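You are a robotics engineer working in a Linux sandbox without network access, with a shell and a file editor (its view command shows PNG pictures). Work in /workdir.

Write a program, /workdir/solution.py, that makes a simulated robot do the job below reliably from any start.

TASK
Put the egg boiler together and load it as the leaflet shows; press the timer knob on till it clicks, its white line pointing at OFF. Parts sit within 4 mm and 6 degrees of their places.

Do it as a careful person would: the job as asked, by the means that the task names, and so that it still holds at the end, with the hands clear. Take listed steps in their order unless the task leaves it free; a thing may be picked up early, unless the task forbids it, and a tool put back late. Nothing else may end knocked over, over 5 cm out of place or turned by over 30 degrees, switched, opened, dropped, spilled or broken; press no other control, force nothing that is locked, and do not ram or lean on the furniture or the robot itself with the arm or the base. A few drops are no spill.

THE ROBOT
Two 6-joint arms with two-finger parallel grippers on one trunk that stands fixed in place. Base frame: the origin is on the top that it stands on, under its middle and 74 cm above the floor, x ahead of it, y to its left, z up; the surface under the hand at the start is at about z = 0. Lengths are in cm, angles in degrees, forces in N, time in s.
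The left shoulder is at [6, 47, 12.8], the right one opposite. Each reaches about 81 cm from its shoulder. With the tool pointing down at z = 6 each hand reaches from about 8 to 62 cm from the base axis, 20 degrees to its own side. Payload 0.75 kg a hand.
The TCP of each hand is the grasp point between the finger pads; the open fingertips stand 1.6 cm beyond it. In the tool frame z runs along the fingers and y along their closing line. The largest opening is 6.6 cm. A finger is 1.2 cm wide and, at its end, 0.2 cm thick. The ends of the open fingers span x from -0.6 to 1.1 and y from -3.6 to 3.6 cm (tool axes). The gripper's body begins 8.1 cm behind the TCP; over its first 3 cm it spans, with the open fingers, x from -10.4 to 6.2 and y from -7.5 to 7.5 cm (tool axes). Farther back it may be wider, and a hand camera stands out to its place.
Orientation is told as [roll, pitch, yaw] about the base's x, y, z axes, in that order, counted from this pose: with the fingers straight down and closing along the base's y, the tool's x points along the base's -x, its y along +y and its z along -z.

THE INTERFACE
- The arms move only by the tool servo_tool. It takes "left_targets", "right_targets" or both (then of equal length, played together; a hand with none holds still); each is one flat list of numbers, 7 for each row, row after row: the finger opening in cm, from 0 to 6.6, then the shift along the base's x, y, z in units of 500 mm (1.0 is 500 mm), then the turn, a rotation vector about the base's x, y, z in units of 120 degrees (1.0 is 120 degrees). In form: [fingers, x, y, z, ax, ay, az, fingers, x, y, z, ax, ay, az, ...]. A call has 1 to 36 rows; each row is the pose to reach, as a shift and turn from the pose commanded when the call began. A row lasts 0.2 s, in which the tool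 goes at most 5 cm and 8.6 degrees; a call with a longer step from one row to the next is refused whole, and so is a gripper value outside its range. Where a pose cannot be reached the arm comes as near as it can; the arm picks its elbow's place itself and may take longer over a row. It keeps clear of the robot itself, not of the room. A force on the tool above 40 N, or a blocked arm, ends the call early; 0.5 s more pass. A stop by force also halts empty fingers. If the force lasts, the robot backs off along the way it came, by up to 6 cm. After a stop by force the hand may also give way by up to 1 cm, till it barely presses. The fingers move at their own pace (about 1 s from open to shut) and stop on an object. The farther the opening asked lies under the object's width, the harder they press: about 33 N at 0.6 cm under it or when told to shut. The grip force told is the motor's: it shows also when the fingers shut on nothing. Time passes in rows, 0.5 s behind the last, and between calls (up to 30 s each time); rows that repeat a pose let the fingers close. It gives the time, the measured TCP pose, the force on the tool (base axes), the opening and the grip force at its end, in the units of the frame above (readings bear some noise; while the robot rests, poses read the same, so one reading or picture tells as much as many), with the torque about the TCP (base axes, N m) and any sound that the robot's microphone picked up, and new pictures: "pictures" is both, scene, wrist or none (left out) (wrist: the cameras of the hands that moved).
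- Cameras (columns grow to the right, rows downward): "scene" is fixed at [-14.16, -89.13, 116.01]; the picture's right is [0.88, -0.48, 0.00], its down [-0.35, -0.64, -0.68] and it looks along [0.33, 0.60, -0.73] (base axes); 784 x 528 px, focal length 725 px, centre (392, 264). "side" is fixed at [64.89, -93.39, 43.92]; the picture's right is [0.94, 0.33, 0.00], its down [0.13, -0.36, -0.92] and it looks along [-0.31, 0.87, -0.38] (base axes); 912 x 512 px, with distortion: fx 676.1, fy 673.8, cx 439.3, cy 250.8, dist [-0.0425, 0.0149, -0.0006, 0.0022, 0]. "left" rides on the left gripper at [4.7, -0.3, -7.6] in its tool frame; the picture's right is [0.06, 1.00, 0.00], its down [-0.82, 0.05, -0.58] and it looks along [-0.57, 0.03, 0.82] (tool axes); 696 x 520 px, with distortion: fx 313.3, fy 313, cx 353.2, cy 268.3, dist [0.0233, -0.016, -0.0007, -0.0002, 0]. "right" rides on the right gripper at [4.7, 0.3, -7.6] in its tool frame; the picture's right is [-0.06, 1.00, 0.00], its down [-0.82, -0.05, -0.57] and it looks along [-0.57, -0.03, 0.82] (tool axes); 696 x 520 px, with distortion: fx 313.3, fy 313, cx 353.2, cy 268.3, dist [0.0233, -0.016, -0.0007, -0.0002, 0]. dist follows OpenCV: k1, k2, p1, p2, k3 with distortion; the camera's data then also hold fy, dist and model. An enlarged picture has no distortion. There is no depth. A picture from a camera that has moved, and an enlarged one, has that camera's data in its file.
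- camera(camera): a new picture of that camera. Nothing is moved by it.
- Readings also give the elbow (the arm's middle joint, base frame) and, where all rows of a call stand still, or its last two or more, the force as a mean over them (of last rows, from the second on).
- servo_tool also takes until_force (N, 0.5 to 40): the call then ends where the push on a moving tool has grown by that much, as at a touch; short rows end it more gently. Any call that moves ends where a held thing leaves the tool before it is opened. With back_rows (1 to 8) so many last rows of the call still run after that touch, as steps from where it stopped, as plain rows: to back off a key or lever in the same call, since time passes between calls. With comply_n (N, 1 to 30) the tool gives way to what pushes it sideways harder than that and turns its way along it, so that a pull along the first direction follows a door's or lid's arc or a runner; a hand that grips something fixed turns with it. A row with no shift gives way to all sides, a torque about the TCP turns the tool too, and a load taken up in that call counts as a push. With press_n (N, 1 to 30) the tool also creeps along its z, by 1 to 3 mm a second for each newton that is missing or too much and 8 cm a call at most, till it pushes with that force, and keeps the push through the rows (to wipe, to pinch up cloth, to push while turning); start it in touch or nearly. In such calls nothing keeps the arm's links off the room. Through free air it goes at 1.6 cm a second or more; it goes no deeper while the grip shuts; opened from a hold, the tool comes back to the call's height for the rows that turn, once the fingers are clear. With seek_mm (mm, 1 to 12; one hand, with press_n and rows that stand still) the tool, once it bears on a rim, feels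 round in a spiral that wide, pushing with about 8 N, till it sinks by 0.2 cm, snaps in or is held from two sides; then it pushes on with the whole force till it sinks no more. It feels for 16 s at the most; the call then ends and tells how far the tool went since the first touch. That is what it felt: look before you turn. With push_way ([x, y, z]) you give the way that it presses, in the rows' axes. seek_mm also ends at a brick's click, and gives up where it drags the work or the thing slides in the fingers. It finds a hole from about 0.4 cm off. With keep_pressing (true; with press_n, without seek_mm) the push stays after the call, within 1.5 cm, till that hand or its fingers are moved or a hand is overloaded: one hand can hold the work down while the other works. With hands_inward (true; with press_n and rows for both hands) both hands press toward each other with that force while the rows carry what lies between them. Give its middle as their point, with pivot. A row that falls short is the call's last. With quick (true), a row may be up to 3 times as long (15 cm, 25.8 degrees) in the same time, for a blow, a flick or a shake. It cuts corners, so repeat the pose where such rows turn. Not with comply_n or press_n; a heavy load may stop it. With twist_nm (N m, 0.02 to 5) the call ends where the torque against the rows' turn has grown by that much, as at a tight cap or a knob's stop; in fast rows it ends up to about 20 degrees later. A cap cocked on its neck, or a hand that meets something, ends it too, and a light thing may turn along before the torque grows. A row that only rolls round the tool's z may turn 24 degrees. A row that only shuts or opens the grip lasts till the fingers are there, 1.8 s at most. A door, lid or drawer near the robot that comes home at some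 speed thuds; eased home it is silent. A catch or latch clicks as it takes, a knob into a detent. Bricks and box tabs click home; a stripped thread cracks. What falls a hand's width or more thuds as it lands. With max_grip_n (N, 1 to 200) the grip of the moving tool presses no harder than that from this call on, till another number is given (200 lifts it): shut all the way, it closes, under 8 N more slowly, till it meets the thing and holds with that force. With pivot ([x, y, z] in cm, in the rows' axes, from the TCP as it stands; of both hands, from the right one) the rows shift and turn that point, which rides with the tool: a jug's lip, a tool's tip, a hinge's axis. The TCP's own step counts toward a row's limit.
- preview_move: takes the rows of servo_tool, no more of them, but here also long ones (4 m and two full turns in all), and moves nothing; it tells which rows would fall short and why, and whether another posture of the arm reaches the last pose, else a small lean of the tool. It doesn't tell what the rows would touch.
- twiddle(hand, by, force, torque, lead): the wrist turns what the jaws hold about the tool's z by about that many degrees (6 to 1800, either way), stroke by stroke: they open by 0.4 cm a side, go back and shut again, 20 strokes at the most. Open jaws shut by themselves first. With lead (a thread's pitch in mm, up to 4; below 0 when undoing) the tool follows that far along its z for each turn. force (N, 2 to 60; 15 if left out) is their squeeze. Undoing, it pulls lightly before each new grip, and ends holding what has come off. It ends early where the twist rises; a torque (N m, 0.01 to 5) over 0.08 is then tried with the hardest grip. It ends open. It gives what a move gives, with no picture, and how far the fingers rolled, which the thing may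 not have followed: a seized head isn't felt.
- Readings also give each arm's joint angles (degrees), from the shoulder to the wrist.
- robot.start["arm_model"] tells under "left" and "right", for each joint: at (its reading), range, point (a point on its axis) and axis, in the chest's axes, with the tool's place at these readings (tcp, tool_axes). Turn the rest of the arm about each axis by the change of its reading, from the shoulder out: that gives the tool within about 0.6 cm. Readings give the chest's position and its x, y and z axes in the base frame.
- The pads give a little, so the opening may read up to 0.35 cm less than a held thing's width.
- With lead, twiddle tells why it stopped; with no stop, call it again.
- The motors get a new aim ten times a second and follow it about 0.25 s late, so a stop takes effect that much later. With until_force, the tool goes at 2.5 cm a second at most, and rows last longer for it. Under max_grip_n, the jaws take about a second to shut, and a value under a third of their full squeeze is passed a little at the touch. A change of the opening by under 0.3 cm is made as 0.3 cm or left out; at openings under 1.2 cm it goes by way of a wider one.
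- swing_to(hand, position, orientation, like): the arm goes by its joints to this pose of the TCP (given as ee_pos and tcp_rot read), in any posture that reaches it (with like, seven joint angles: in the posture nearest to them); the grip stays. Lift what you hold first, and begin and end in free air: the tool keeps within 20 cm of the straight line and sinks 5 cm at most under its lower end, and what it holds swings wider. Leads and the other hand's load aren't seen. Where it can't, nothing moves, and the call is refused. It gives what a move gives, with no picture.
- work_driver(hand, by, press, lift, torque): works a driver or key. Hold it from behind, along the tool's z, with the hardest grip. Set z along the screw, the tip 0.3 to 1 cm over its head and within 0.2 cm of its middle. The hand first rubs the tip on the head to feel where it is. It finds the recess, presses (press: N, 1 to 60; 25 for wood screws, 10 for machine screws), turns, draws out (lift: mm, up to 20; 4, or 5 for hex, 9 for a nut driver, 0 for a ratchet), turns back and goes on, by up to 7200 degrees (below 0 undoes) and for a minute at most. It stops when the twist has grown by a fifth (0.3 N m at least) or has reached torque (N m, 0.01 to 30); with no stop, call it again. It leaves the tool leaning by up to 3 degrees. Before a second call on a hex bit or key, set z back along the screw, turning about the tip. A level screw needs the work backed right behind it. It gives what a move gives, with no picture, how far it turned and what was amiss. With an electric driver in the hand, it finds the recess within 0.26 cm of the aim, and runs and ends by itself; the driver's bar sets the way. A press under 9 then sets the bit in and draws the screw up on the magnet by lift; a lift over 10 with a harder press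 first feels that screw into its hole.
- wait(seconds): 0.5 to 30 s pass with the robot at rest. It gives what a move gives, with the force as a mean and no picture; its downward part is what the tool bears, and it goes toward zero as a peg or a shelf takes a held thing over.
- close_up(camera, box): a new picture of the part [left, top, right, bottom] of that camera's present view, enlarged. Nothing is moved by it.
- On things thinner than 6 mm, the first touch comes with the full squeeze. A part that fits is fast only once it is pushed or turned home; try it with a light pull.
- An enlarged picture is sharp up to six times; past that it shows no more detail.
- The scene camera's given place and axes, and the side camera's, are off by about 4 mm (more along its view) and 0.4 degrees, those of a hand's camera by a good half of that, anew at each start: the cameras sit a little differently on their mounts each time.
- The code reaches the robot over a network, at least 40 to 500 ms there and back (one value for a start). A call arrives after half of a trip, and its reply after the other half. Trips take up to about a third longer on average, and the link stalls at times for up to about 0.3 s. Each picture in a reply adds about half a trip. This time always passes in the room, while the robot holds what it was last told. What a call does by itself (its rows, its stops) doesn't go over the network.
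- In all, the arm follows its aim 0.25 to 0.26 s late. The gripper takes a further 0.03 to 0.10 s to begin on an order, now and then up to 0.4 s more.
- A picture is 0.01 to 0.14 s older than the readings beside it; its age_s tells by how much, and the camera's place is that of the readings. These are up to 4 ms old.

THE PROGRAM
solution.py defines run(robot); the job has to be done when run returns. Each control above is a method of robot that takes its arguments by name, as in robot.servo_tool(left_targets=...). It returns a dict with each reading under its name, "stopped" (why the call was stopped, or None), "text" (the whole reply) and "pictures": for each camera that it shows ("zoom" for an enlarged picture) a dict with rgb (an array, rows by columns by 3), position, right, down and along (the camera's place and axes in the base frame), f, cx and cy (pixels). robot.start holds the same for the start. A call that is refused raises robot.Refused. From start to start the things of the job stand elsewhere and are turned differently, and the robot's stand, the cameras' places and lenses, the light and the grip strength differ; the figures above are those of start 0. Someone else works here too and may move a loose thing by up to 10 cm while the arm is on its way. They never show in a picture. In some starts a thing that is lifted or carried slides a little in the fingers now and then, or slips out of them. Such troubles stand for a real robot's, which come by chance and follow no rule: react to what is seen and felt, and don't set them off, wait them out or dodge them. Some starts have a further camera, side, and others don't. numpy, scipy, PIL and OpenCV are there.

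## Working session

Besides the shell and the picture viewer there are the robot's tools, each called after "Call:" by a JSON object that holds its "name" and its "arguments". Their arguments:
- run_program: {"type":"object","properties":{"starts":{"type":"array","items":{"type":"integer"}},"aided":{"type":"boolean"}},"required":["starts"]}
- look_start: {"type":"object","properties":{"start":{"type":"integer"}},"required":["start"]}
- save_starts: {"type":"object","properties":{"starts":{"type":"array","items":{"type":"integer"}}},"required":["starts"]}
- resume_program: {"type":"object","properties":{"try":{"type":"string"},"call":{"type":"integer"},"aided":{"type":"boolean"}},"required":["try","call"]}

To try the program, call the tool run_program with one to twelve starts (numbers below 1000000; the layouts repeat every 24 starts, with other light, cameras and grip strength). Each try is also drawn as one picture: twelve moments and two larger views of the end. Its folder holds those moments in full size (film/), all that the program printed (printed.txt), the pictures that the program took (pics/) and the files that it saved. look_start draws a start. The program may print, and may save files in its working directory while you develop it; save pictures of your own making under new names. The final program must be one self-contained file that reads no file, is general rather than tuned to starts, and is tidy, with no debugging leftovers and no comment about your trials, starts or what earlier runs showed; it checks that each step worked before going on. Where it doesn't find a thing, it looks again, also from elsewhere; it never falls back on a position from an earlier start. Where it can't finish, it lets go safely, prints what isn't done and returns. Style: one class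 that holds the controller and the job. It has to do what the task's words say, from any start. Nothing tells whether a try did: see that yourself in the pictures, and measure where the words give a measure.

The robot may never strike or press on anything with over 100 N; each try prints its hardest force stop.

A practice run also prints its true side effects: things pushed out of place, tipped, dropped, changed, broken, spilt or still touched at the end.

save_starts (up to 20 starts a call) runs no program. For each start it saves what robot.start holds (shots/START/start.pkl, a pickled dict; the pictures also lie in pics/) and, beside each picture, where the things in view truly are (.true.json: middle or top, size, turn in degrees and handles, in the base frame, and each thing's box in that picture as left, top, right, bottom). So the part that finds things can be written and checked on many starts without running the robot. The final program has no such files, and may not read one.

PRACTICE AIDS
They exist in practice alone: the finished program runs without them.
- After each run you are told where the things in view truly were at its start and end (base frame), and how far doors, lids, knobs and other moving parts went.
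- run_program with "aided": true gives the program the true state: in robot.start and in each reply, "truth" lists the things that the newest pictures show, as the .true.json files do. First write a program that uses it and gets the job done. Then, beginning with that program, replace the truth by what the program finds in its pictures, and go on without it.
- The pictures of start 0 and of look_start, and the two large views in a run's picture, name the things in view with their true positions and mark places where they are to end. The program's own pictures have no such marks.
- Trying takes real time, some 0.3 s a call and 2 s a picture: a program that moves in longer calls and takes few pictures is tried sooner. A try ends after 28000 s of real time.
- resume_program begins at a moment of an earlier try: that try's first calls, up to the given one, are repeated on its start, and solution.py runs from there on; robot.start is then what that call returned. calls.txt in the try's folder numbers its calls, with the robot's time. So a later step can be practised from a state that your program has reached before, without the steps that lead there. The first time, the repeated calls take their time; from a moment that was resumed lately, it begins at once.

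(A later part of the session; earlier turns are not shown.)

```bash
cd /workdir && sed -n 800,1130p core.py
```

```text
        poses = self.chain(hand, np.array([origin] + aims + aims[-1:] * rest) + self.sag)[-1]
        while len(poses) > 1:
            turns = turn_of(poses[1:37] @ inv(poses[0]))
            count = int(np.cumprod(norm(turns) < 150 * DEG).sum())
            rows = np.c_[np.full(count, self.opening[hand]), (poses[1:count + 1, :3, 3] - poses[0, :3, 3]) / 50,
                         turns[:count] / (120 * DEG)]
            self.note(self.robot.servo_tool(**{hand + "_targets": rows.ravel().tolist()}, **options))
            poses = poses[count:]
            if self.reading["stopped"] or norm((self.chain(hand, self.joints[hand])[-1] - poses[0])[:3, 3]) > 4:
                self.slack[hand] = np.zeros(6)
                return False
        self.slack[hand] = np.clip(aims[-1] - self.joints[hand], -self.play, self.play)
        return True

    def paced(self, hand, waypoints, pace):
        """Rows along a line of joint waypoints, at most `pace` cm apart and eased at both ends."""
        line = np.concatenate([np.linspace(a, b, 12, endpoint=False) for a, b in zip(waypoints, waypoints[1:])]
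                              + [waypoints[-1:]])
        poses = self.chain(hand, line)[-1]
        length = np.r_[0, np.cumsum(np.maximum.reduce([
            norm(np.diff(poses[:, :3, 3], axis=0)) / pace, norm(turn_of(poses[1:] @ inv(poses[:-1]))) / (7 * DEG),
            np.abs(np.diff(line, axis=0)).max(1) / (9 * DEG)]) + 1e-9)]
        count = int(length[-1]) + (3 if length[-1] > 1 else 1)
        speed = np.minimum(1, np.minimum(np.arange(1, count + 1), np.arange(count, 0, -1)) / 3 + .1)
        marks = np.cumsum(speed) / speed.sum() * length[-1]
        return np.transpose([np.interp(marks, length, column) for column in line.T])

    def straight(self, hand, start, end):
        """Joint waypoints along a straight line of the tool."""
        share = np.linspace(0, 1, 7)[:, None]
        poses = rigid(turn=share * turn_of(end @ inv(start))) @ start
        poses[:, :3, 3] = start[:3, 3] + share * (end - start)[:3, 3]
        return self.solve(hand, poses)

    def viewpoint(self, hand, target, span, slant=0., swing=0.):
        """The tool pose that shows the target from `span` away in the part of the picture that the
        fingers leave free, as near as may be to this slant from upright and swing from the arm's heading."""
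        heading = np.arctan2(*(target - self.shoulder[hand])[1::-1])
        slants, swings = (a.ravel() for a in np.meshgrid(np.arange(0, 76, 5) * DEG, np.arange(-90, 91, 15) * DEG))
        poses = (rigid(target) @ about(2, heading + swings) @ about(1, np.pi - slants) @ along(2, -span)
                 @ about(1, 15 * DEG) @ rigid(-self.local[hand + " camera"][:3, 3]))
        cost = self.strain(hand, poses) + 3 * np.abs(slants - slant) + np.abs(swings - swing)
        return poses[cost.argmin()]

    def clearance(self, points, ignore=()):
        """The distance from points to the nearest thing that stands on the table, up to 3 cm."""
        x, y, z = np.moveaxis(points, -1, 0)
        gap = np.minimum(3, np.maximum(.8 * (55.5 + .72 * z - x), np.abs(y) - 30))  # the leaflet's room
        gap = np.minimum(gap, np.hypot(x, y) - 7)  # the trunk
        for shoulder in self.shoulder.values():
            span = norm(points[..., :2] - shoulder[:2])
            gap = np.minimum(gap, np.minimum(span - 4.5, np.maximum(span - 6.6, z - 8.2)))
        for name in self.known():
            model = SHAPES[kind_of(name)]
            if name not in ignore and not self.carried(name):
                near = norm(points - self.middle(name)) < model["radius"] + 3
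                if near.any():
                    local, own = moved(inv(self.pose(name)), points[near]), 3
                    for body in model["solids"]:
                        if body["kind"] != "mark":
                            own = (np.maximum(own, -distance(body, local)) if body["kind"] == "hole"
                                   else np.minimum(own, distance(body, local)))
                    gap[near] = np.minimum(gap[near], own)
        return gap

    def room(self, poses, opening, ignore=()):
        """The gripper's clearance at these tool poses. Only its fingertips may come near the boards."""
        cloud = gripper_cloud(opening)
        points = moved(poses, cloud)
        floor = np.interp(cloud[:, 2], (-3, 0, 1.6), (2.4, .3, -.5))
        return np.minimum(self.clearance(points, ignore), points[..., 2] - floor).min(-1)

    def held(self, hand):
        return next((name for name in self.known() if self.parent[name] == hand), None)

    def raised(self, hand, poses, lifts):
        """Joint readings for these poses when lifted, drawn in as far as the arm's reach needs."""
        poses = along(2, lifts) @ poses
        wrist = moved(poses, np.array([[0, 0, -self.links[2]]]))[:, 0] - self.shoulder[hand]
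        return np.clip(self.solve(hand, rigid(-wrist * np.maximum(1 - 58 / norm(wrist), 0)[:, None]) @ poses),
                       *self.limits.T)

    def foot_gap(self, hand, poses):
        """How far the gripper stays, as the arm reads it, from the zone round its foot that the robot keeps out of."""
        points = moved(self.chain(hand, self.solve(hand, poses))[-1], gripper_cloud(6.6))
        return norm(np.maximum(np.abs(points - self.shoulder[hand] * (1, 1, 0)) - (3.2, 2.4, 3.9), 0)).min(-1) - 8.3

    def berth(self, hand, poses):
        """The clearance of the gripper and its load at these poses, and the height of their lowest point."""
        load = self.held(hand)
        other = moved(self.pose(other_of(hand)), np.array([(0, 0, -4), (-2, 0, -11), (0, 0, -20)]))
        opening = GRIPS[kind_of(load)].width if load else self.opening[hand]
        points = moved(poses, gripper_cloud(opening))
        gaps = np.minimum(self.room(poses, opening), self.foot_gap(hand, poses) + 1)
        if load:
            carried = moved(poses @ self.local[load], SHAPES[kind_of(load)]["hull"])
            points, gaps = np.hstack([points, carried]), np.minimum(gaps, self.clearance(carried).min(1))
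        return np.minimum(gaps, norm(points[:, ::5, None] - other).min((1, 2)) - 8), points[..., 2].min(1)

    def tool_poses(self, hand, readings):
        return self.chain(hand, readings + self.offset[hand])[-1] @ self.local[hand]

    def low_way(self, hand, T):
        """Joint waypoints that go round things rather than over them, low over the table where there is room."""
        shift = (T - self.pose(hand))[:3, 3]
        line = self.tool_poses(hand, np.linspace(self.joints[hand], self.solve(hand, T), int(norm(shift) / 3.5) + 2))
        sides, heights = (a.reshape(-1, 1) for a in np.meshgrid(np.arange(-18, 19, 3), (3.8, 6, 8.5, 11, 13.5)))
        offsets = sides * unit(np.cross(shift, (0, 0, 1))) + heights * (0, 0, 1)
        stations = [rigid(offsets - (0, 0, lowest)) @ middle for middle, lowest in zip(line, self.berth(hand, line)[1])]
        trails, totals = line[None, :1], np.zeros(1)
        for poses in stations[1:] + [T[None]]:
            steps = totals + (norm(poses[:, None, :3, 3] - trails[:, -1, :3, 3]) / 5.5) ** 4
            gaps, lowest = self.berth(hand, poses)
            totals = steps.min(1) + self.strain(hand, poses) + 5 * np.maximum(2.8 - gaps, 0) ** 2 + 2 * (lowest > 4)
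            trails = np.concatenate([trails[steps.argmin(1)], poses[:, None]], axis=1)
        return np.clip(self.solve(hand, trails[0]), *self.limits.T)

    def ways(self, hand, T):
        """Yields joint waypoints to a pose, the lowest first, with the clearance and the height to keep between
        their ends. An egg is carried low; all else passes over whatever may have been moved unseen."""
        if kind_of(self.held(hand) or "") == "egg":
            yield self.low_way(hand, T), 1.5, 3
        for lifts in sorted(((a, b) for a in (0, 3, 7, 12, 20) for b in (0, 3, 7, 12, 20)), key=sum):
            raised = self.raised(hand, np.array([self.pose(hand), T]), lifts)[np.array(lifts) > 0]
            yield np.array([self.joints[hand], *raised, self.solve(hand, T)]), 2, 11

    def way(self, hand, T):
        """The first of the ways that clears everything, or else the one that comes nearest to that."""
        best = -np.inf, None
        for waypoints, margin, height in self.ways(hand, T):
            poses = self.tool_poses(hand, np.r_[waypoints[:1], self.paced(hand, waypoints, 1.5)])
            (gaps, lowest), from_ends = self.berth(hand, poses), poses[:, None, :3, 3] - poses[[0, -1], :3, 3]
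            wanted = np.minimum(margin, (np.minimum(gaps[[0, -1]], 1) - .2 + .25 * norm(from_ends)).min(1))
            floor = np.minimum(height, (lowest[[0, -1]] - .5 + .5 * norm(from_ends[..., :2])).min(1))
            spare = min((gaps - wanted).min(), (lowest - floor).min() / 4)
            if spare > best[0] + .05:
                best = spare, waypoints
            if spare >= 0:
                break
        return best[1]

    def drive(self, hand, waypoints, pace, rest=1):
        through = self.follow(hand, self.paced(hand, waypoints, pace), rest)
        if self.reading["stopped"]:
            raise Setback(f"the {hand} arm was stopped: {self.reading['stopped']}")
        return through

    def travel(self, hand, T, pace=4):
        """Go to a pose by the joints; an arm that falls short on the way sets out again from there."""
        for _ in range(3):
            if self.drive(hand, self.way(hand, T), pace, 2):
                break

    def glide(self, hand, T, tolerance=.12, tries=5, pace=1.2):
        """Go a short way straight to a pose, and correct what is left until the tool is within the tolerance.
        Gives up, with False, where the tool comes to bear on something."""
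        if self.miss(hand, T) > 7:
            raise Setback(f"the {hand} hand is not where it should be")
        for _ in range(tries):
            if self.miss(hand, T) > tolerance:
                self.drive(hand, self.straight(hand, self.pose(hand), T), pace)
                if self.reading[hand + "_force"][2] > 11 and self.pose(hand)[2, 3] > T[2, 3] + .1:
                    return False
        return True

    def miss(self, hand, T):
        """How far the fingers, or the middle of what they hold, are from where they would be at T."""
        load, now = self.held(hand), self.pose(hand)
        point = self.local[load][:, 3] if load else np.array([0, 0, 1, 1])
        return max(norm(((now - T) @ point)[:3] * (1, 1, .6)), 3 * norm(turn_of(inv(T) @ now)))

    def fingers(self, hand, opening, force=200):
        self.opening[hand] = opening
        self.follow(hand, [self.joints[hand]], rest=2, max_grip_n=force)
        return self.reading[hand + "_gripper_width"]

    def park(self, hand):
        side = np.sign(self.shoulder[hand][1])
        T = rigid(self.shoulder[hand] + (20, -4 * side, 15)) @ about(2, -.2 * side) @ about(1, np.pi)
        if self.miss(hand, T) > 3:
            self.travel(hand, T)

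    # ------------------------------------------------------------ planning

    def places(self, name):
        """The free places for the part. The one that it is at comes first, then the farthest from the
        arm, which would be hard to fill later."""
        support, places = SEATS[kind_of(name)]
        at = {n: self.pose(n)[:3, 3] for n in self.known() if kind_of(n) == kind_of(name)}
        side = np.sign(sum(point[1] for n, point in at.items() if n not in self.done))
        shoulder = self.shoulder["left" if side > 0 else "right"]
        return sorted((p for p in moved(self.pose(support), np.array(places, float))
                       if all(norm(p - point) > 2 for n, point in at.items() if n != name)),
                      key=lambda p: (norm(p - at.get(name, 0)) > 2, -norm(p - shoulder)))

    def drift(self, kind, place):
        """How far the play of the parts under it has carried a place aside."""
        base = self.pose("base")
        offsets = moved(inv(base), place[None])[:, :2] - np.array(SEATS[kind][1])[:, :2]
        return base[:3, :2] @ offsets[norm(offsets).argmin()]

    def seats(self, name, place):
        """The poses in which the part may end at that place."""
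        turns = SHAPES[kind_of(name)]["turns"] or 36
        poses = self.pose("base") @ about(2, np.arange(turns) * 2 * np.pi / turns)
        poses[:, :3, 3] = place
        return poses

    def stops(self, name):
        """Poses in which the part can be set down to be gripped anew: an egg leaning in a hole of its
        rack, the knob turned round where it stands or before the base, where both hands reach it."""
        T, turns = self.pose(name), about(2, np.arange(0, 360, 20) * DEG)
        if kind_of(name) == "egg":
            leans = DEG * np.array([25, 45, 65, 90])
            leans = leans[(leans < max(lean_of(T) - 15 * DEG, 26 * DEG)) | (lean_of(T) > 75 * DEG)]
            tilted = along(0, -.5 * np.sin(1.75 * leans)) @ about(1, -leans) @ about(2, -np.arctan2(T[2, 1], T[2, 0]))
            return (rigid(self.places(name))[:, None, None] @ turns[:, None] @ tilted).reshape(-1, 4, 4)
        spots = [T[:3, 3]]
        if name == "knob":
            front = self.pose("base")[:3, 3] + [(-18, 0, 0), (-18, 4, 0), (-18, -4, 0)]
            spots += list(front[self.clearance(front + (0, 0, 1.5), [name]) > 2.5])
        return (rigid(spots)[:, None] @ turns).reshape(-1, 4, 4)

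    def grasps(self, name, T):
        """Tool poses in the frame of a part that rests at T, and how much each is disliked. The fingers close
        on the level; so they may take a lying egg askew or by its ends."""
        grip = GRIPS[kind_of(name)]
        frame = along(2, grip.z)
        if kind_of(name) == "egg":
            frame = inv(T) @ rigid((T @ frame)[:3, 3]) @ about(2, np.arctan2(T[1, 2], T[0, 2]))
        shares = np.linspace(-1, 1, 25)
        swings, leans = np.arange(0, 360, 10) * DEG, shares * (1 + np.abs(shares)) / 2 * grip.lean * DEG
        swing, lean, side = (a.ravel() for a in np.meshgrid(swings, leans, np.unique([grip.r, -grip.r])))
        poses = frame @ about(2, swing) @ along(1, side) @ about(1, np.pi - lean) @ rigid((-.35, 0, grip.reach - 1.6))
        skew = np.abs(poses[:, 2, 1])
        dislike = 12 * np.minimum(skew, .55) ** 2
        for tried in self.tried:
            apart = norm(turn_of(T @ poses @ inv(tried))) / .4 + norm((T @ poses - tried)[:, :3, 3]) / 4
            dislike += 3 * np.exp(-apart ** 2)
        keep = (skew < .55) | (skew > .93)
        return poses[keep], dislike[keep]

    def awkwardness(self, hand, poses, above, behind):
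        """The cost of gripping or letting go at these poses, and of the ways there from above and behind."""
        ways = sum(self.strain(hand, way, True) for way in (along(2, above) @ poses, poses @ along(2, -behind)))
        lean, skew = lean_of(poses @ about(1, np.pi)), poses[..., 2, 1]
        return self.strain(hand, poses) + .3 * ways + lean ** 2 / 2 + 15 * skew ** 2

    def crowding(self, hand, name, T, opening):
        """The cost of a tool pose's nearness to other things, also on the ways there from behind and from above."""
        key = hand, opening, (T * 50).round().astype(int).tobytes()
        if key not in self.gaps:
            gap = self.foot_gap(hand, T) / 1.3
            if gap > -.1:
                gap = min(gap, self.room(T @ along(2, [0, -2, -5]), opening, [name]).min())
            if gap > -.1:
                gap = min(gap, self.room(along(2, [0, 1, 2, 3, 4]) @ T, .93 * GRIPS[kind_of(name)].width, [name]).min())
            self.gaps[key] = 4 * max(1 - gap, 0) ** 2 + 15 * max(.1 - gap, 0) if gap > -.1 else np.inf
        return self.gaps[key]

    def plans(self, name, T, goals, hands=HANDS, limit=20):
        """Yields (cost, hand, index of the goal, grasp) that take the part from T to a goal, the best first.
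        Without T the part is in the hand already."""
        grip, ready = GRIPS[kind_of(name)], []
        grasps, dislike = (inv(self.local[name])[None], 0) if T is None else self.grasps(name, T)
        places = goals[:, None] @ grasps
        cost = np.array([dislike + self.awkwardness(hand, places, grip.above, 4)
                         + (0 if T is None else self.awkwardness(hand, T @ grasps, 3, 6)) for hand in hands])
        for h, goal, grasp in zip(*np.unravel_index(np.argsort(cost, axis=None)[:(cost < limit).sum()], cost.shape)):
            total = cost[h, goal, grasp]
            while ready and ready[0][0] <= total:
                *best, index = heapq.heappop(ready)
                yield *best, grasps[index]
            if T is not None:
                total += self.crowding(hands[h], name, T @ grasps[grasp], grip.come)
            if total < limit:
                total += self.crowding(hands[h], name, places[goal, grasp], grip.go)
            if total < limit:
                heapq.heappush(ready, (total, hands[h], goal, grasp))
        yield from ((*best, grasps[index]) for *best, index in sorted(ready))

    def deepened(self, name, hand, grasp, goal):
        """The grasp pushed on as far as there is room, so that it still holds if the part slides a little."""
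        grip = GRIPS[kind_of(name)]
        depths = np.linspace(0, grip.deeper, 7)
        grasps = grasp @ along(2, depths)
        costs = [max(self.crowding(hand, name, self.pose(name) @ deeper, grip.come),
                     self.crowding(hand, name, goal @ deeper, grip.go)) for deeper in grasps]
        return grasps[np.argmin(costs - 6 * depths)]

    def route(self, name):
        """The next move for the part: (hand, grasp, stop), with no stop where it goes straight to its seat."""
        seats, stops, self.gaps, weighed = self.seats(name, self.places(name)[0]), self.stops(name), {}, {}
        (least, hand, k, grasp), stop = next(self.plans(name, self.pose(name), seats), (np.inf, None, 0, None)), None
        awkward = least > 4 and not self.fast(name)
        for cost, first_hand, j, first_grasp in self.plans(name, self.pose(name), stops) if awkward else ():
            if cost + 3 > least or np.isfinite(list(weighed.values())).sum() > 7:
                break
            if j not in weighed:
                onward = self.seats(name, stops[j, :3, 3]) if kind_of(name) == "egg" else seats
                weighed[j] = next(self.plans(name, stops[j], onward, limit=14), (np.inf,))[0]
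                if cost + weighed[j] + 2 < least:
                    least, hand, grasp, stop = cost + weighed[j] + 2, first_hand, first_grasp, stops[j]
        if not hand:
            raise Setback(f"no grasp brings the {name} to its place")
        return hand, self.deepened(name, hand, grasp, seats[k] if stop is None else stop), stop

    # ------------------------------------------------------------ the job

    def scan(self, camera):
        """Track the loose parts in a whole picture, and search it for those that are missing."""
        view = self.picture(camera)
        for name in sorted(PARTS, key=lambda n: (n not in self.local, "rack" not in n)):
            if name not in self.local:
                if name != "dish" or "base" in self.local:  # the base's bare floor looks like the dish
                    self.discover(view, name)
            elif name in self.known() and not self.parent[name] and self.shown(view, name) > .9:
                before = self.snapshot()
                seen = self.look(camera, name) if kind_of(name) == "egg" else self.track(view, name)
                if seen == 0 and not self.discover(view, name):
                    self.restore(before)

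    def survey(self):
        """Look the table over with both hands, which also calibrates them; each time from other sides."""
        turn, self.surveys = (0, 30, -30)[self.surveys % 3], self.surveys + 1
        for hand in HANDS:
            self.park(hand)
        for hand in HANDS:
            side = np.sign(self.shoulder[hand][1])
            for x, y, slant, swing in ((37, 0, 25, 15), (27, 22, 5, 0), (23, 38, 0, 45), (46, 36, 15, -45),
                                       (44, 16, 25, 0), (50, 2, 35, -45)):
```

```bash
cd /workdir && sed -n 1130,1450p core.py
```

```text
                                       (44, 16, 25, 0), (50, 2, 35, -45)):
                self.travel(hand, self.viewpoint(hand, np.array([x, y * side, 0]), 38, (slant + abs(turn) / 2) * DEG,
                                                 (swing + turn) * side * DEG))
                if y == 0 and not turn:
                    self.find_fingers(hand)
                self.scan(hand)
            self.park(hand)

    def locate(self, name):
        """Find a part anew: from above its last place and from two sides, then all over the table."""
        if name in self.known():
            near = self.middle(name)
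            hand = min(HANDS, key=lambda h: norm(self.pose(h)[:3, 3] - near) + norm(self.shoulder[h] - near))
            near[2] = min(near[2], 6 * (norm(near[:2] - self.middle("base")[:2]) < 12))
            self.forget(name)
            for slant, swing in ((10, 0), (30, 45), (30, -45)):
                self.travel(hand, self.viewpoint(hand, near, 38, slant * DEG, swing * DEG))
                if self.discover(self.picture(hand), name):
                    return
        self.survey()
        if name not in self.local:
            raise Setback(f"the {name} is nowhere to be seen")

    def watch(self, like, *names):
        """Track parts like this one, and what they are to rest on, with both hands' cameras. Gives for
        each how well the better picture shows it."""
        support = SEATS[kind_of(like)][0]
        seen = dict.fromkeys(("base", support, *names), 0)
        self.unsettle(support, .01 if support == "base" else .06)
        for hand in HANDS:
            view = self.picture(hand, self.hull(*seen))
            seen = {name: max(best, view and self.track(view, name) or 0) for name, best in seen.items()}
        return seen

    def look_out(self, hand, target, span, slant):
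        T = self.viewpoint(hand, target + (0, 0, 2), span, slant * DEG)
        if self.miss(hand, T) > 4:
            self.travel(hand, T)

    def stand_by(self, hand, name, goal):
        """Have the other hand watch the boiler, or keep out of the way if this one's goal is on its side."""
        support, places = SEATS[kind_of(name)]
        middle = moved(self.pose(support), np.array(places, float)).mean(0)
        if (goal[1, 3] - middle[1]) * np.sign(self.shoulder[hand][1]) > -7:
            self.look_out(other_of(hand), middle, 36, 55)
        else:
            self.park(other_of(hand))

    def approach(self, name):
        """Bring a hand before the part, planning anew until a close look bears the plan out."""
        for _ in range(5):
            hand, grasp, stop = self.route(name)
            self.hand, planned = hand, self.pose(name)
            self.tried.append(planned @ grasp)
            self.stand_by(hand, name, planned)
            self.travel(hand, planned @ grasp @ along(2, -6))
            self.unsettle(name, .1)
            if not self.look(hand, name):
                self.locate(name)
            elif (norm(turn_of(inv(planned) @ self.pose(name))) < 8 * DEG
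                  and norm((planned - self.pose(name))[:3, 3]) < 1.5):
                return hand, grasp, stop
            else:
                self.tried.pop()
        raise Setback(f"the {name} is not seen from close by")

    def gripping(self, hand, name):
        over = self.reading[hand + "_gripper_width"] - GRIPS[kind_of(name)].width
        return -.6 < over < (1.7 if kind_of(name) == "egg" else .6)

    def pick(self, name, hand, grasp):
        """Take the part up with this grasp and learn how it lies in the fingers."""
        grip = GRIPS[kind_of(name)]
        self.opening[hand] = grip.come
        self.begun.add(name)
        self.glide(hand, self.pose(name) @ grasp @ along(2, -2.5), .25)
        self.unsettle(name, .05)
        if not self.look(hand, name):
            raise Setback(f"the {name} is not where it was")
        self.glide(hand, self.pose(name) @ grasp)
        if self.miss(hand, self.pose(name) @ grasp) > .5:
            raise Setback(f"the hand does not get to the {name}")
        self.fingers(hand, 0, grip.force)
        if not self.gripping(hand, name):
            raise Setback(f"the fingers missed the {name}")
        tool, T = self.pose(hand), self.pose(name)
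        self.source = tool, self.hull(name)[:, 2].min()
        T = tool @ along(1, -(inv(tool) @ T @ grasp)[1, 3]) @ inv(tool) @ T
        self.put(name, T, hand, (1.5 if name == "knob" else 3) * DEG, .15, grasp[:3, 3])
        self.votes.pop(name, None)
        if not self.fast(name):
            self.glide(hand, along(2, 3) @ self.pose(hand), 1)
        self.look(hand, name)

    def place(self, name, hand, stop):
        """Carry the held part to its seat, or to a stop on the way there, and let go of it."""
        kind, self.gaps = kind_of(name), {}
        grip, support, place = GRIPS[kind], SEATS[kind][0], self.places(name)[0]
        if stop is None:  # the part's own play makes up for some of its place's drift
            goals = self.seats(name, place - self.drift(kind, place) * (0 if kind == "egg" else .4))
        else:
            goals = stop[None]
        plan = next(self.plans(name, None, along(2, .3) @ goals, [hand]), None)
        if not plan:
            raise Setback(f"the {name} cannot be brought to its place")
        seat, pressed = inv(self.pose(support)) @ goals[plan[2]], name == "knob" and stop is None
        hover, tolerance = (0, .07) if kind in ("egg", "knob") else (.15, .15)

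        def aim(height, aside=(0, 0)):
            return rigid((*aside, height)) @ self.pose(support) @ seat @ inv(self.local[name])

        def check():
            """Tells how far the part's highest corner is over its place."""
            self.unsettle(name, .05)
            seen = self.watch(name, name)
            if not seen[name] or not self.gripping(hand, name):
                raise Setback(f"the {name} is not seen in the fingers")
            if not seen["base"] and not seen[support]:
                raise Setback("the boiler is not where it was")
            return (self.hull(name) - moved(self.pose(support) @ seat, SHAPES[kind]["hull"]))[:, 2].max()

        def lower(aside):
            free = self.glide(hand, aim(grip.enters + 1), .3, 1, .6)
            check()
            if not (free and self.glide(hand, aim(grip.enters, aside), .1, 5, .6)):
                raise Setback(f"something is in the way of the {name}")
            self.glide(hand, aim(max(hover, .1), aside), 0, 1, .6)
            if pressed:
                self.press(hand, aim(0, aside), 7)
            return check() < .45 + hover + .1 * (kind == "egg")

        if not self.fast(name):
            self.travel(hand, aim(grip.above), grip.pace)
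            self.stand_by(hand, name, goals[plan[2]])
            check()
            if not any(lower(aside) for aside in PROBES):
                raise Setback(f"the {name} does not go in")
        self.glide(hand, aim(hover), tolerance, 2 if hover else 4, .6)
        self.put(name, self.pose(support) @ seat, support, 2 * DEG, (.2, .2, .1))
        if kind == "egg":
            self.put(name, self.pose(name), support, (.1, .1, .01), .06 if stop is None else .3, (0, 0, -.65))
            self.votes[name] = 6. * (AXES @ self.pose(name)[:3, 2] < .9)
        self.let_go(hand, max(grip.go, self.reading[hand + "_gripper_width"] + .5))

    def press(self, hand, T, force):
        """Push straight down at the pose T with about this force, and ease off again. Each joint is aimed
        as far beyond as its softness needs, so that nothing is pushed sideways."""
        q = self.solve(hand, T)
        frames = self.chain(hand, q)
        tip = moved(frames[-1], TIP[None])[0]
        levers = np.array([np.cross(F[:3, axis], tip - F[:3, 3])[2] for F, axis in zip(frames, JOINT_AXES)])
        shares = np.r_[np.linspace(0, 1, 7), 1, 1, 1, np.linspace(1, 0, 5)]
        self.follow(hand, q - shares[:, None] * force * levers / self.stiffness)

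    def press_home(self):
        """Press on the knob's top with the shut fingers, as upright as the arm can, harder each time till it clicks."""
        top = moved(self.pose("knob"), np.array([[0, 0, 1.8]]))[0]
        leans, rolls = (a.ravel() for a in np.meshgrid(np.arange(0, 41, 4) * DEG, np.arange(0, 360, 15) * DEG))
        choices = []
        for hand in HANDS:
            heading = np.arctan2(*(top - self.shoulder[hand])[1::-1])
            poses = rigid(top) @ about(2, heading) @ about(1, np.pi - leans) @ about(2, rolls) @ rigid(-TIP)
            cost = (self.strain(hand, poses) + self.strain(hand, along(2, 4) @ poses, True) + 5 * leans ** 2
                    + 5 * np.abs(poses[:, 2, 0]) + 8 * np.maximum(1 - self.room(poses, 0, ["knob"]), 0) ** 2)
            choices.append((cost.min() + .3 * (hand != self.hand), hand, inv(self.pose("knob")) @ poses[cost.argmin()]))
        _, self.hand, touch = min(choices)
        hand = self.hand
        self.stand_by(hand, "knob", self.pose("knob"))
        self.travel(hand, along(2, 4) @ self.pose("knob") @ touch)
        self.watch("knob", "knob")
        T = self.pose("knob") @ touch
        self.fingers(hand, 0)
        for force in (25, 35, 45, 55):
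            if not self.clicked:
                self.glide(hand, along(2, .8) @ T, .15)
                self.glide(hand, along(2, .1) @ T, .15, 2, .6)
                self.press(hand, T, force)
        self.glide(hand, along(2, 3) @ T, 1)
        self.opening[hand] = 6.6

    def fast(self, name):
        """Whether this is the knob and has clicked on, so that it may be turned but not lifted."""
        return name == "knob" and self.clicked

    def loose(self, name):
        return name == "knob" and not self.clicked

    def let_go(self, hand, opening):
        self.fingers(hand, min(opening, 6.6))
        self.glide(hand, self.pose(hand) @ along(2, -4), 1, 2)
        self.opening[hand] = 6.6

    def put_back(self, hand):
        """After a setback, set down what is still held where it came from, and draw the hand back."""
        name = self.held(hand)
        if name and self.gripping(hand, name) and not self.fast(name):
            T, level = self.source
            T = along(2, max(level - moved(T @ self.local[name], SHAPES[kind_of(name)]["hull"])[:, 2].min(), 0)) @ T
            if self.miss(hand, T) > 4:
                self.glide(hand, along(2, 3) @ self.pose(hand), 1, 1)
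                self.stand_by(hand, name, T)
                self.travel(hand, along(2, 3) @ T, GRIPS[kind_of(name)].pace)
            with suppress(Setback):
                self.glide(hand, along(2, .2) @ T, .2, 2, .6)
        if name:
            self.put_loose(name, self.pose(name))
        if self.opening[hand] < 6.6:
            self.let_go(hand, GRIPS[kind_of(name)].come if name else self.reading[hand + "_gripper_width"] + 2)

    def move(self, name):
        """Bring the part to its place, or a step nearer to it, and see where it has come to rest."""
        hand, grasp, stop = self.approach(name)
        self.pick(name, hand, grasp)
        self.place(name, hand, stop)
        self.review(name, hand)
        if self.loose(name) and self.misfit(name) < .8:
            self.press_home()
            self.review(name, self.hand)

    def review(self, name, hand):
        """Look at the boiler and the parts of this kind on it, from further sides if one doesn't show."""
        names = [n for n in self.known() if kind_of(n) == kind_of(name) and self.parent[n]]
        self.done -= set(names)
        for other in names:
            if other != name:
                self.loosen(other, (.03, .03, 0), .01, (0, 0, -.65))
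        unseen, target = ["base", *names], np.mean([self.pose(n)[:3, 3] for n in names or ["base"]], 0)
        for span, slant in ((28, 30), (34, 55), (32, 5)):
            if unseen:
                self.look_out(hand, target, span, slant)
                seen = self.watch(name, *names)
                unseen = [n for n in unseen if seen[n] <= (n != "base") * (self.enough(n) + .1)]
        for other in unseen:
            self.locate(other)

    def recover(self, name):
        """After a setback, free the hand and see where the part, the boiler and its top layer are."""
        self.put_back(self.hand)
        if "base" not in self.local:
            self.locate("base")
        self.locate(name)
        self.review(name, self.hand)
        beneath = self.beneath(kind_of(name))
        if beneath and beneath[-1] != SEATS[kind_of(name)][0]:
            self.done -= set(beneath)
            for other in beneath:
                self.unsettle(other, .3)
            self.review(beneath[-1], self.hand)

    def beneath(self, kind):
        """The parts put in last before this kind, with their rack, while they can still be got at."""
        before = kind_of(PARTS[PARTS.index(parts_of(kind)[0]) - 1])
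        covered = any(self.parent.get(name) not in (None, *HANDS) for name in parts_of(kind))
        if before == "base" or covered and kind not in ("egg", "cup"):
            return []
        return [SEATS[before][0]] * (before in ("egg", "cup")) + parts_of(before)

    def misfit(self, name):
        """How far the part is from its place, on what it rests on and on the base, where 1 is the 4 mm
        or 6 degrees that are allowed. A rack's holes count too."""
        if name not in self.known() or self.parent[name] in (None, *HANDS):
            return np.inf
        kind, T, place = kind_of(name), self.pose(name), self.places(name)[0]
        seats = self.seats(name, place)
        turn = norm(turn_of(inv(T) @ seats)).min() if SHAPES[kind]["turns"] else lean_of(inv(seats[0]) @ T)
        off = self.middle(name) - moved(seats[0], SHAPES[kind]["middle"][None])[0]
        offs = [off] + [off + self.drift(kind, place)] * (kind != "egg")
        if "rack" in name:
            load = name.split()[0]
            offs += [self.drift(load, hole) for hole in moved(T, np.array(SEATS[load][1]))]
        return max(norm(np.array(offs)).max() / .4, turn / (6 * DEG))

    def install(self, kind):
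        """Seat all the parts of one kind, and again what has come out of place under them. The margin
        asked for shrinks with each further try. Eggs that lie come first, while there is room to raise them."""
        names, troubled, self.tried, surveys = parts_of(kind), None, [], self.surveys
        while True:
            for other in [] if troubled else self.beneath(kind):
                if self.misfit(other) > (1.3 if other == "ring" else 1) or self.loose(other):
                    self.install(kind_of(other))
                self.done.add(other)
            self.done -= set(names)
            self.done |= {n for n in names if self.misfit(n) < min(.55 + .1 * self.tries[n], .9) and not self.loose(n)}
            left = [n for n in names if n not in self.done]
            if not troubled and not left:
                return
            name = troubled or max(left, key=lambda n: 99 if n not in self.known() else
                                   50 * (lean_of(self.pose(n)) > .3) - norm(self.middle(n) - self.middle("base")))
            self.tries[name] += 1
            if self.tries[name] > 12 or name not in self.known() and self.surveys > surveys + 2:
                self.done.discard(name)
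                raise Setback(f"the {name} could not be seated")
            try:
                if troubled or name not in self.known():
                    self.recover(name)
                else:
                    self.move(name)
                troubled = None
            except Exception as setback:
                print(f"Trying again: {setback}.")
                troubled = name

    def assemble(self):
        for kind in SEATS:
            if not any(kind_of(name) == kind for name in self.done):
                self.install(kind)

    def run(self):
        clear_up = [lambda: self.put_back(self.hand), *(partial(self.park, hand) for hand in HANDS)]
        for step in (self.survey, self.assemble, *clear_up):
            try:
                step()
            except Exception as setback:
                print(f"Stopping: {setback}.")
        left = [name for name in PARTS[1:] if name not in self.done]
        print("Not in place: " + ", ".join(left) + "." if left else "The egg boiler is put together and loaded.")


def run(robot):
    EggBoilerJob(robot).run()
```

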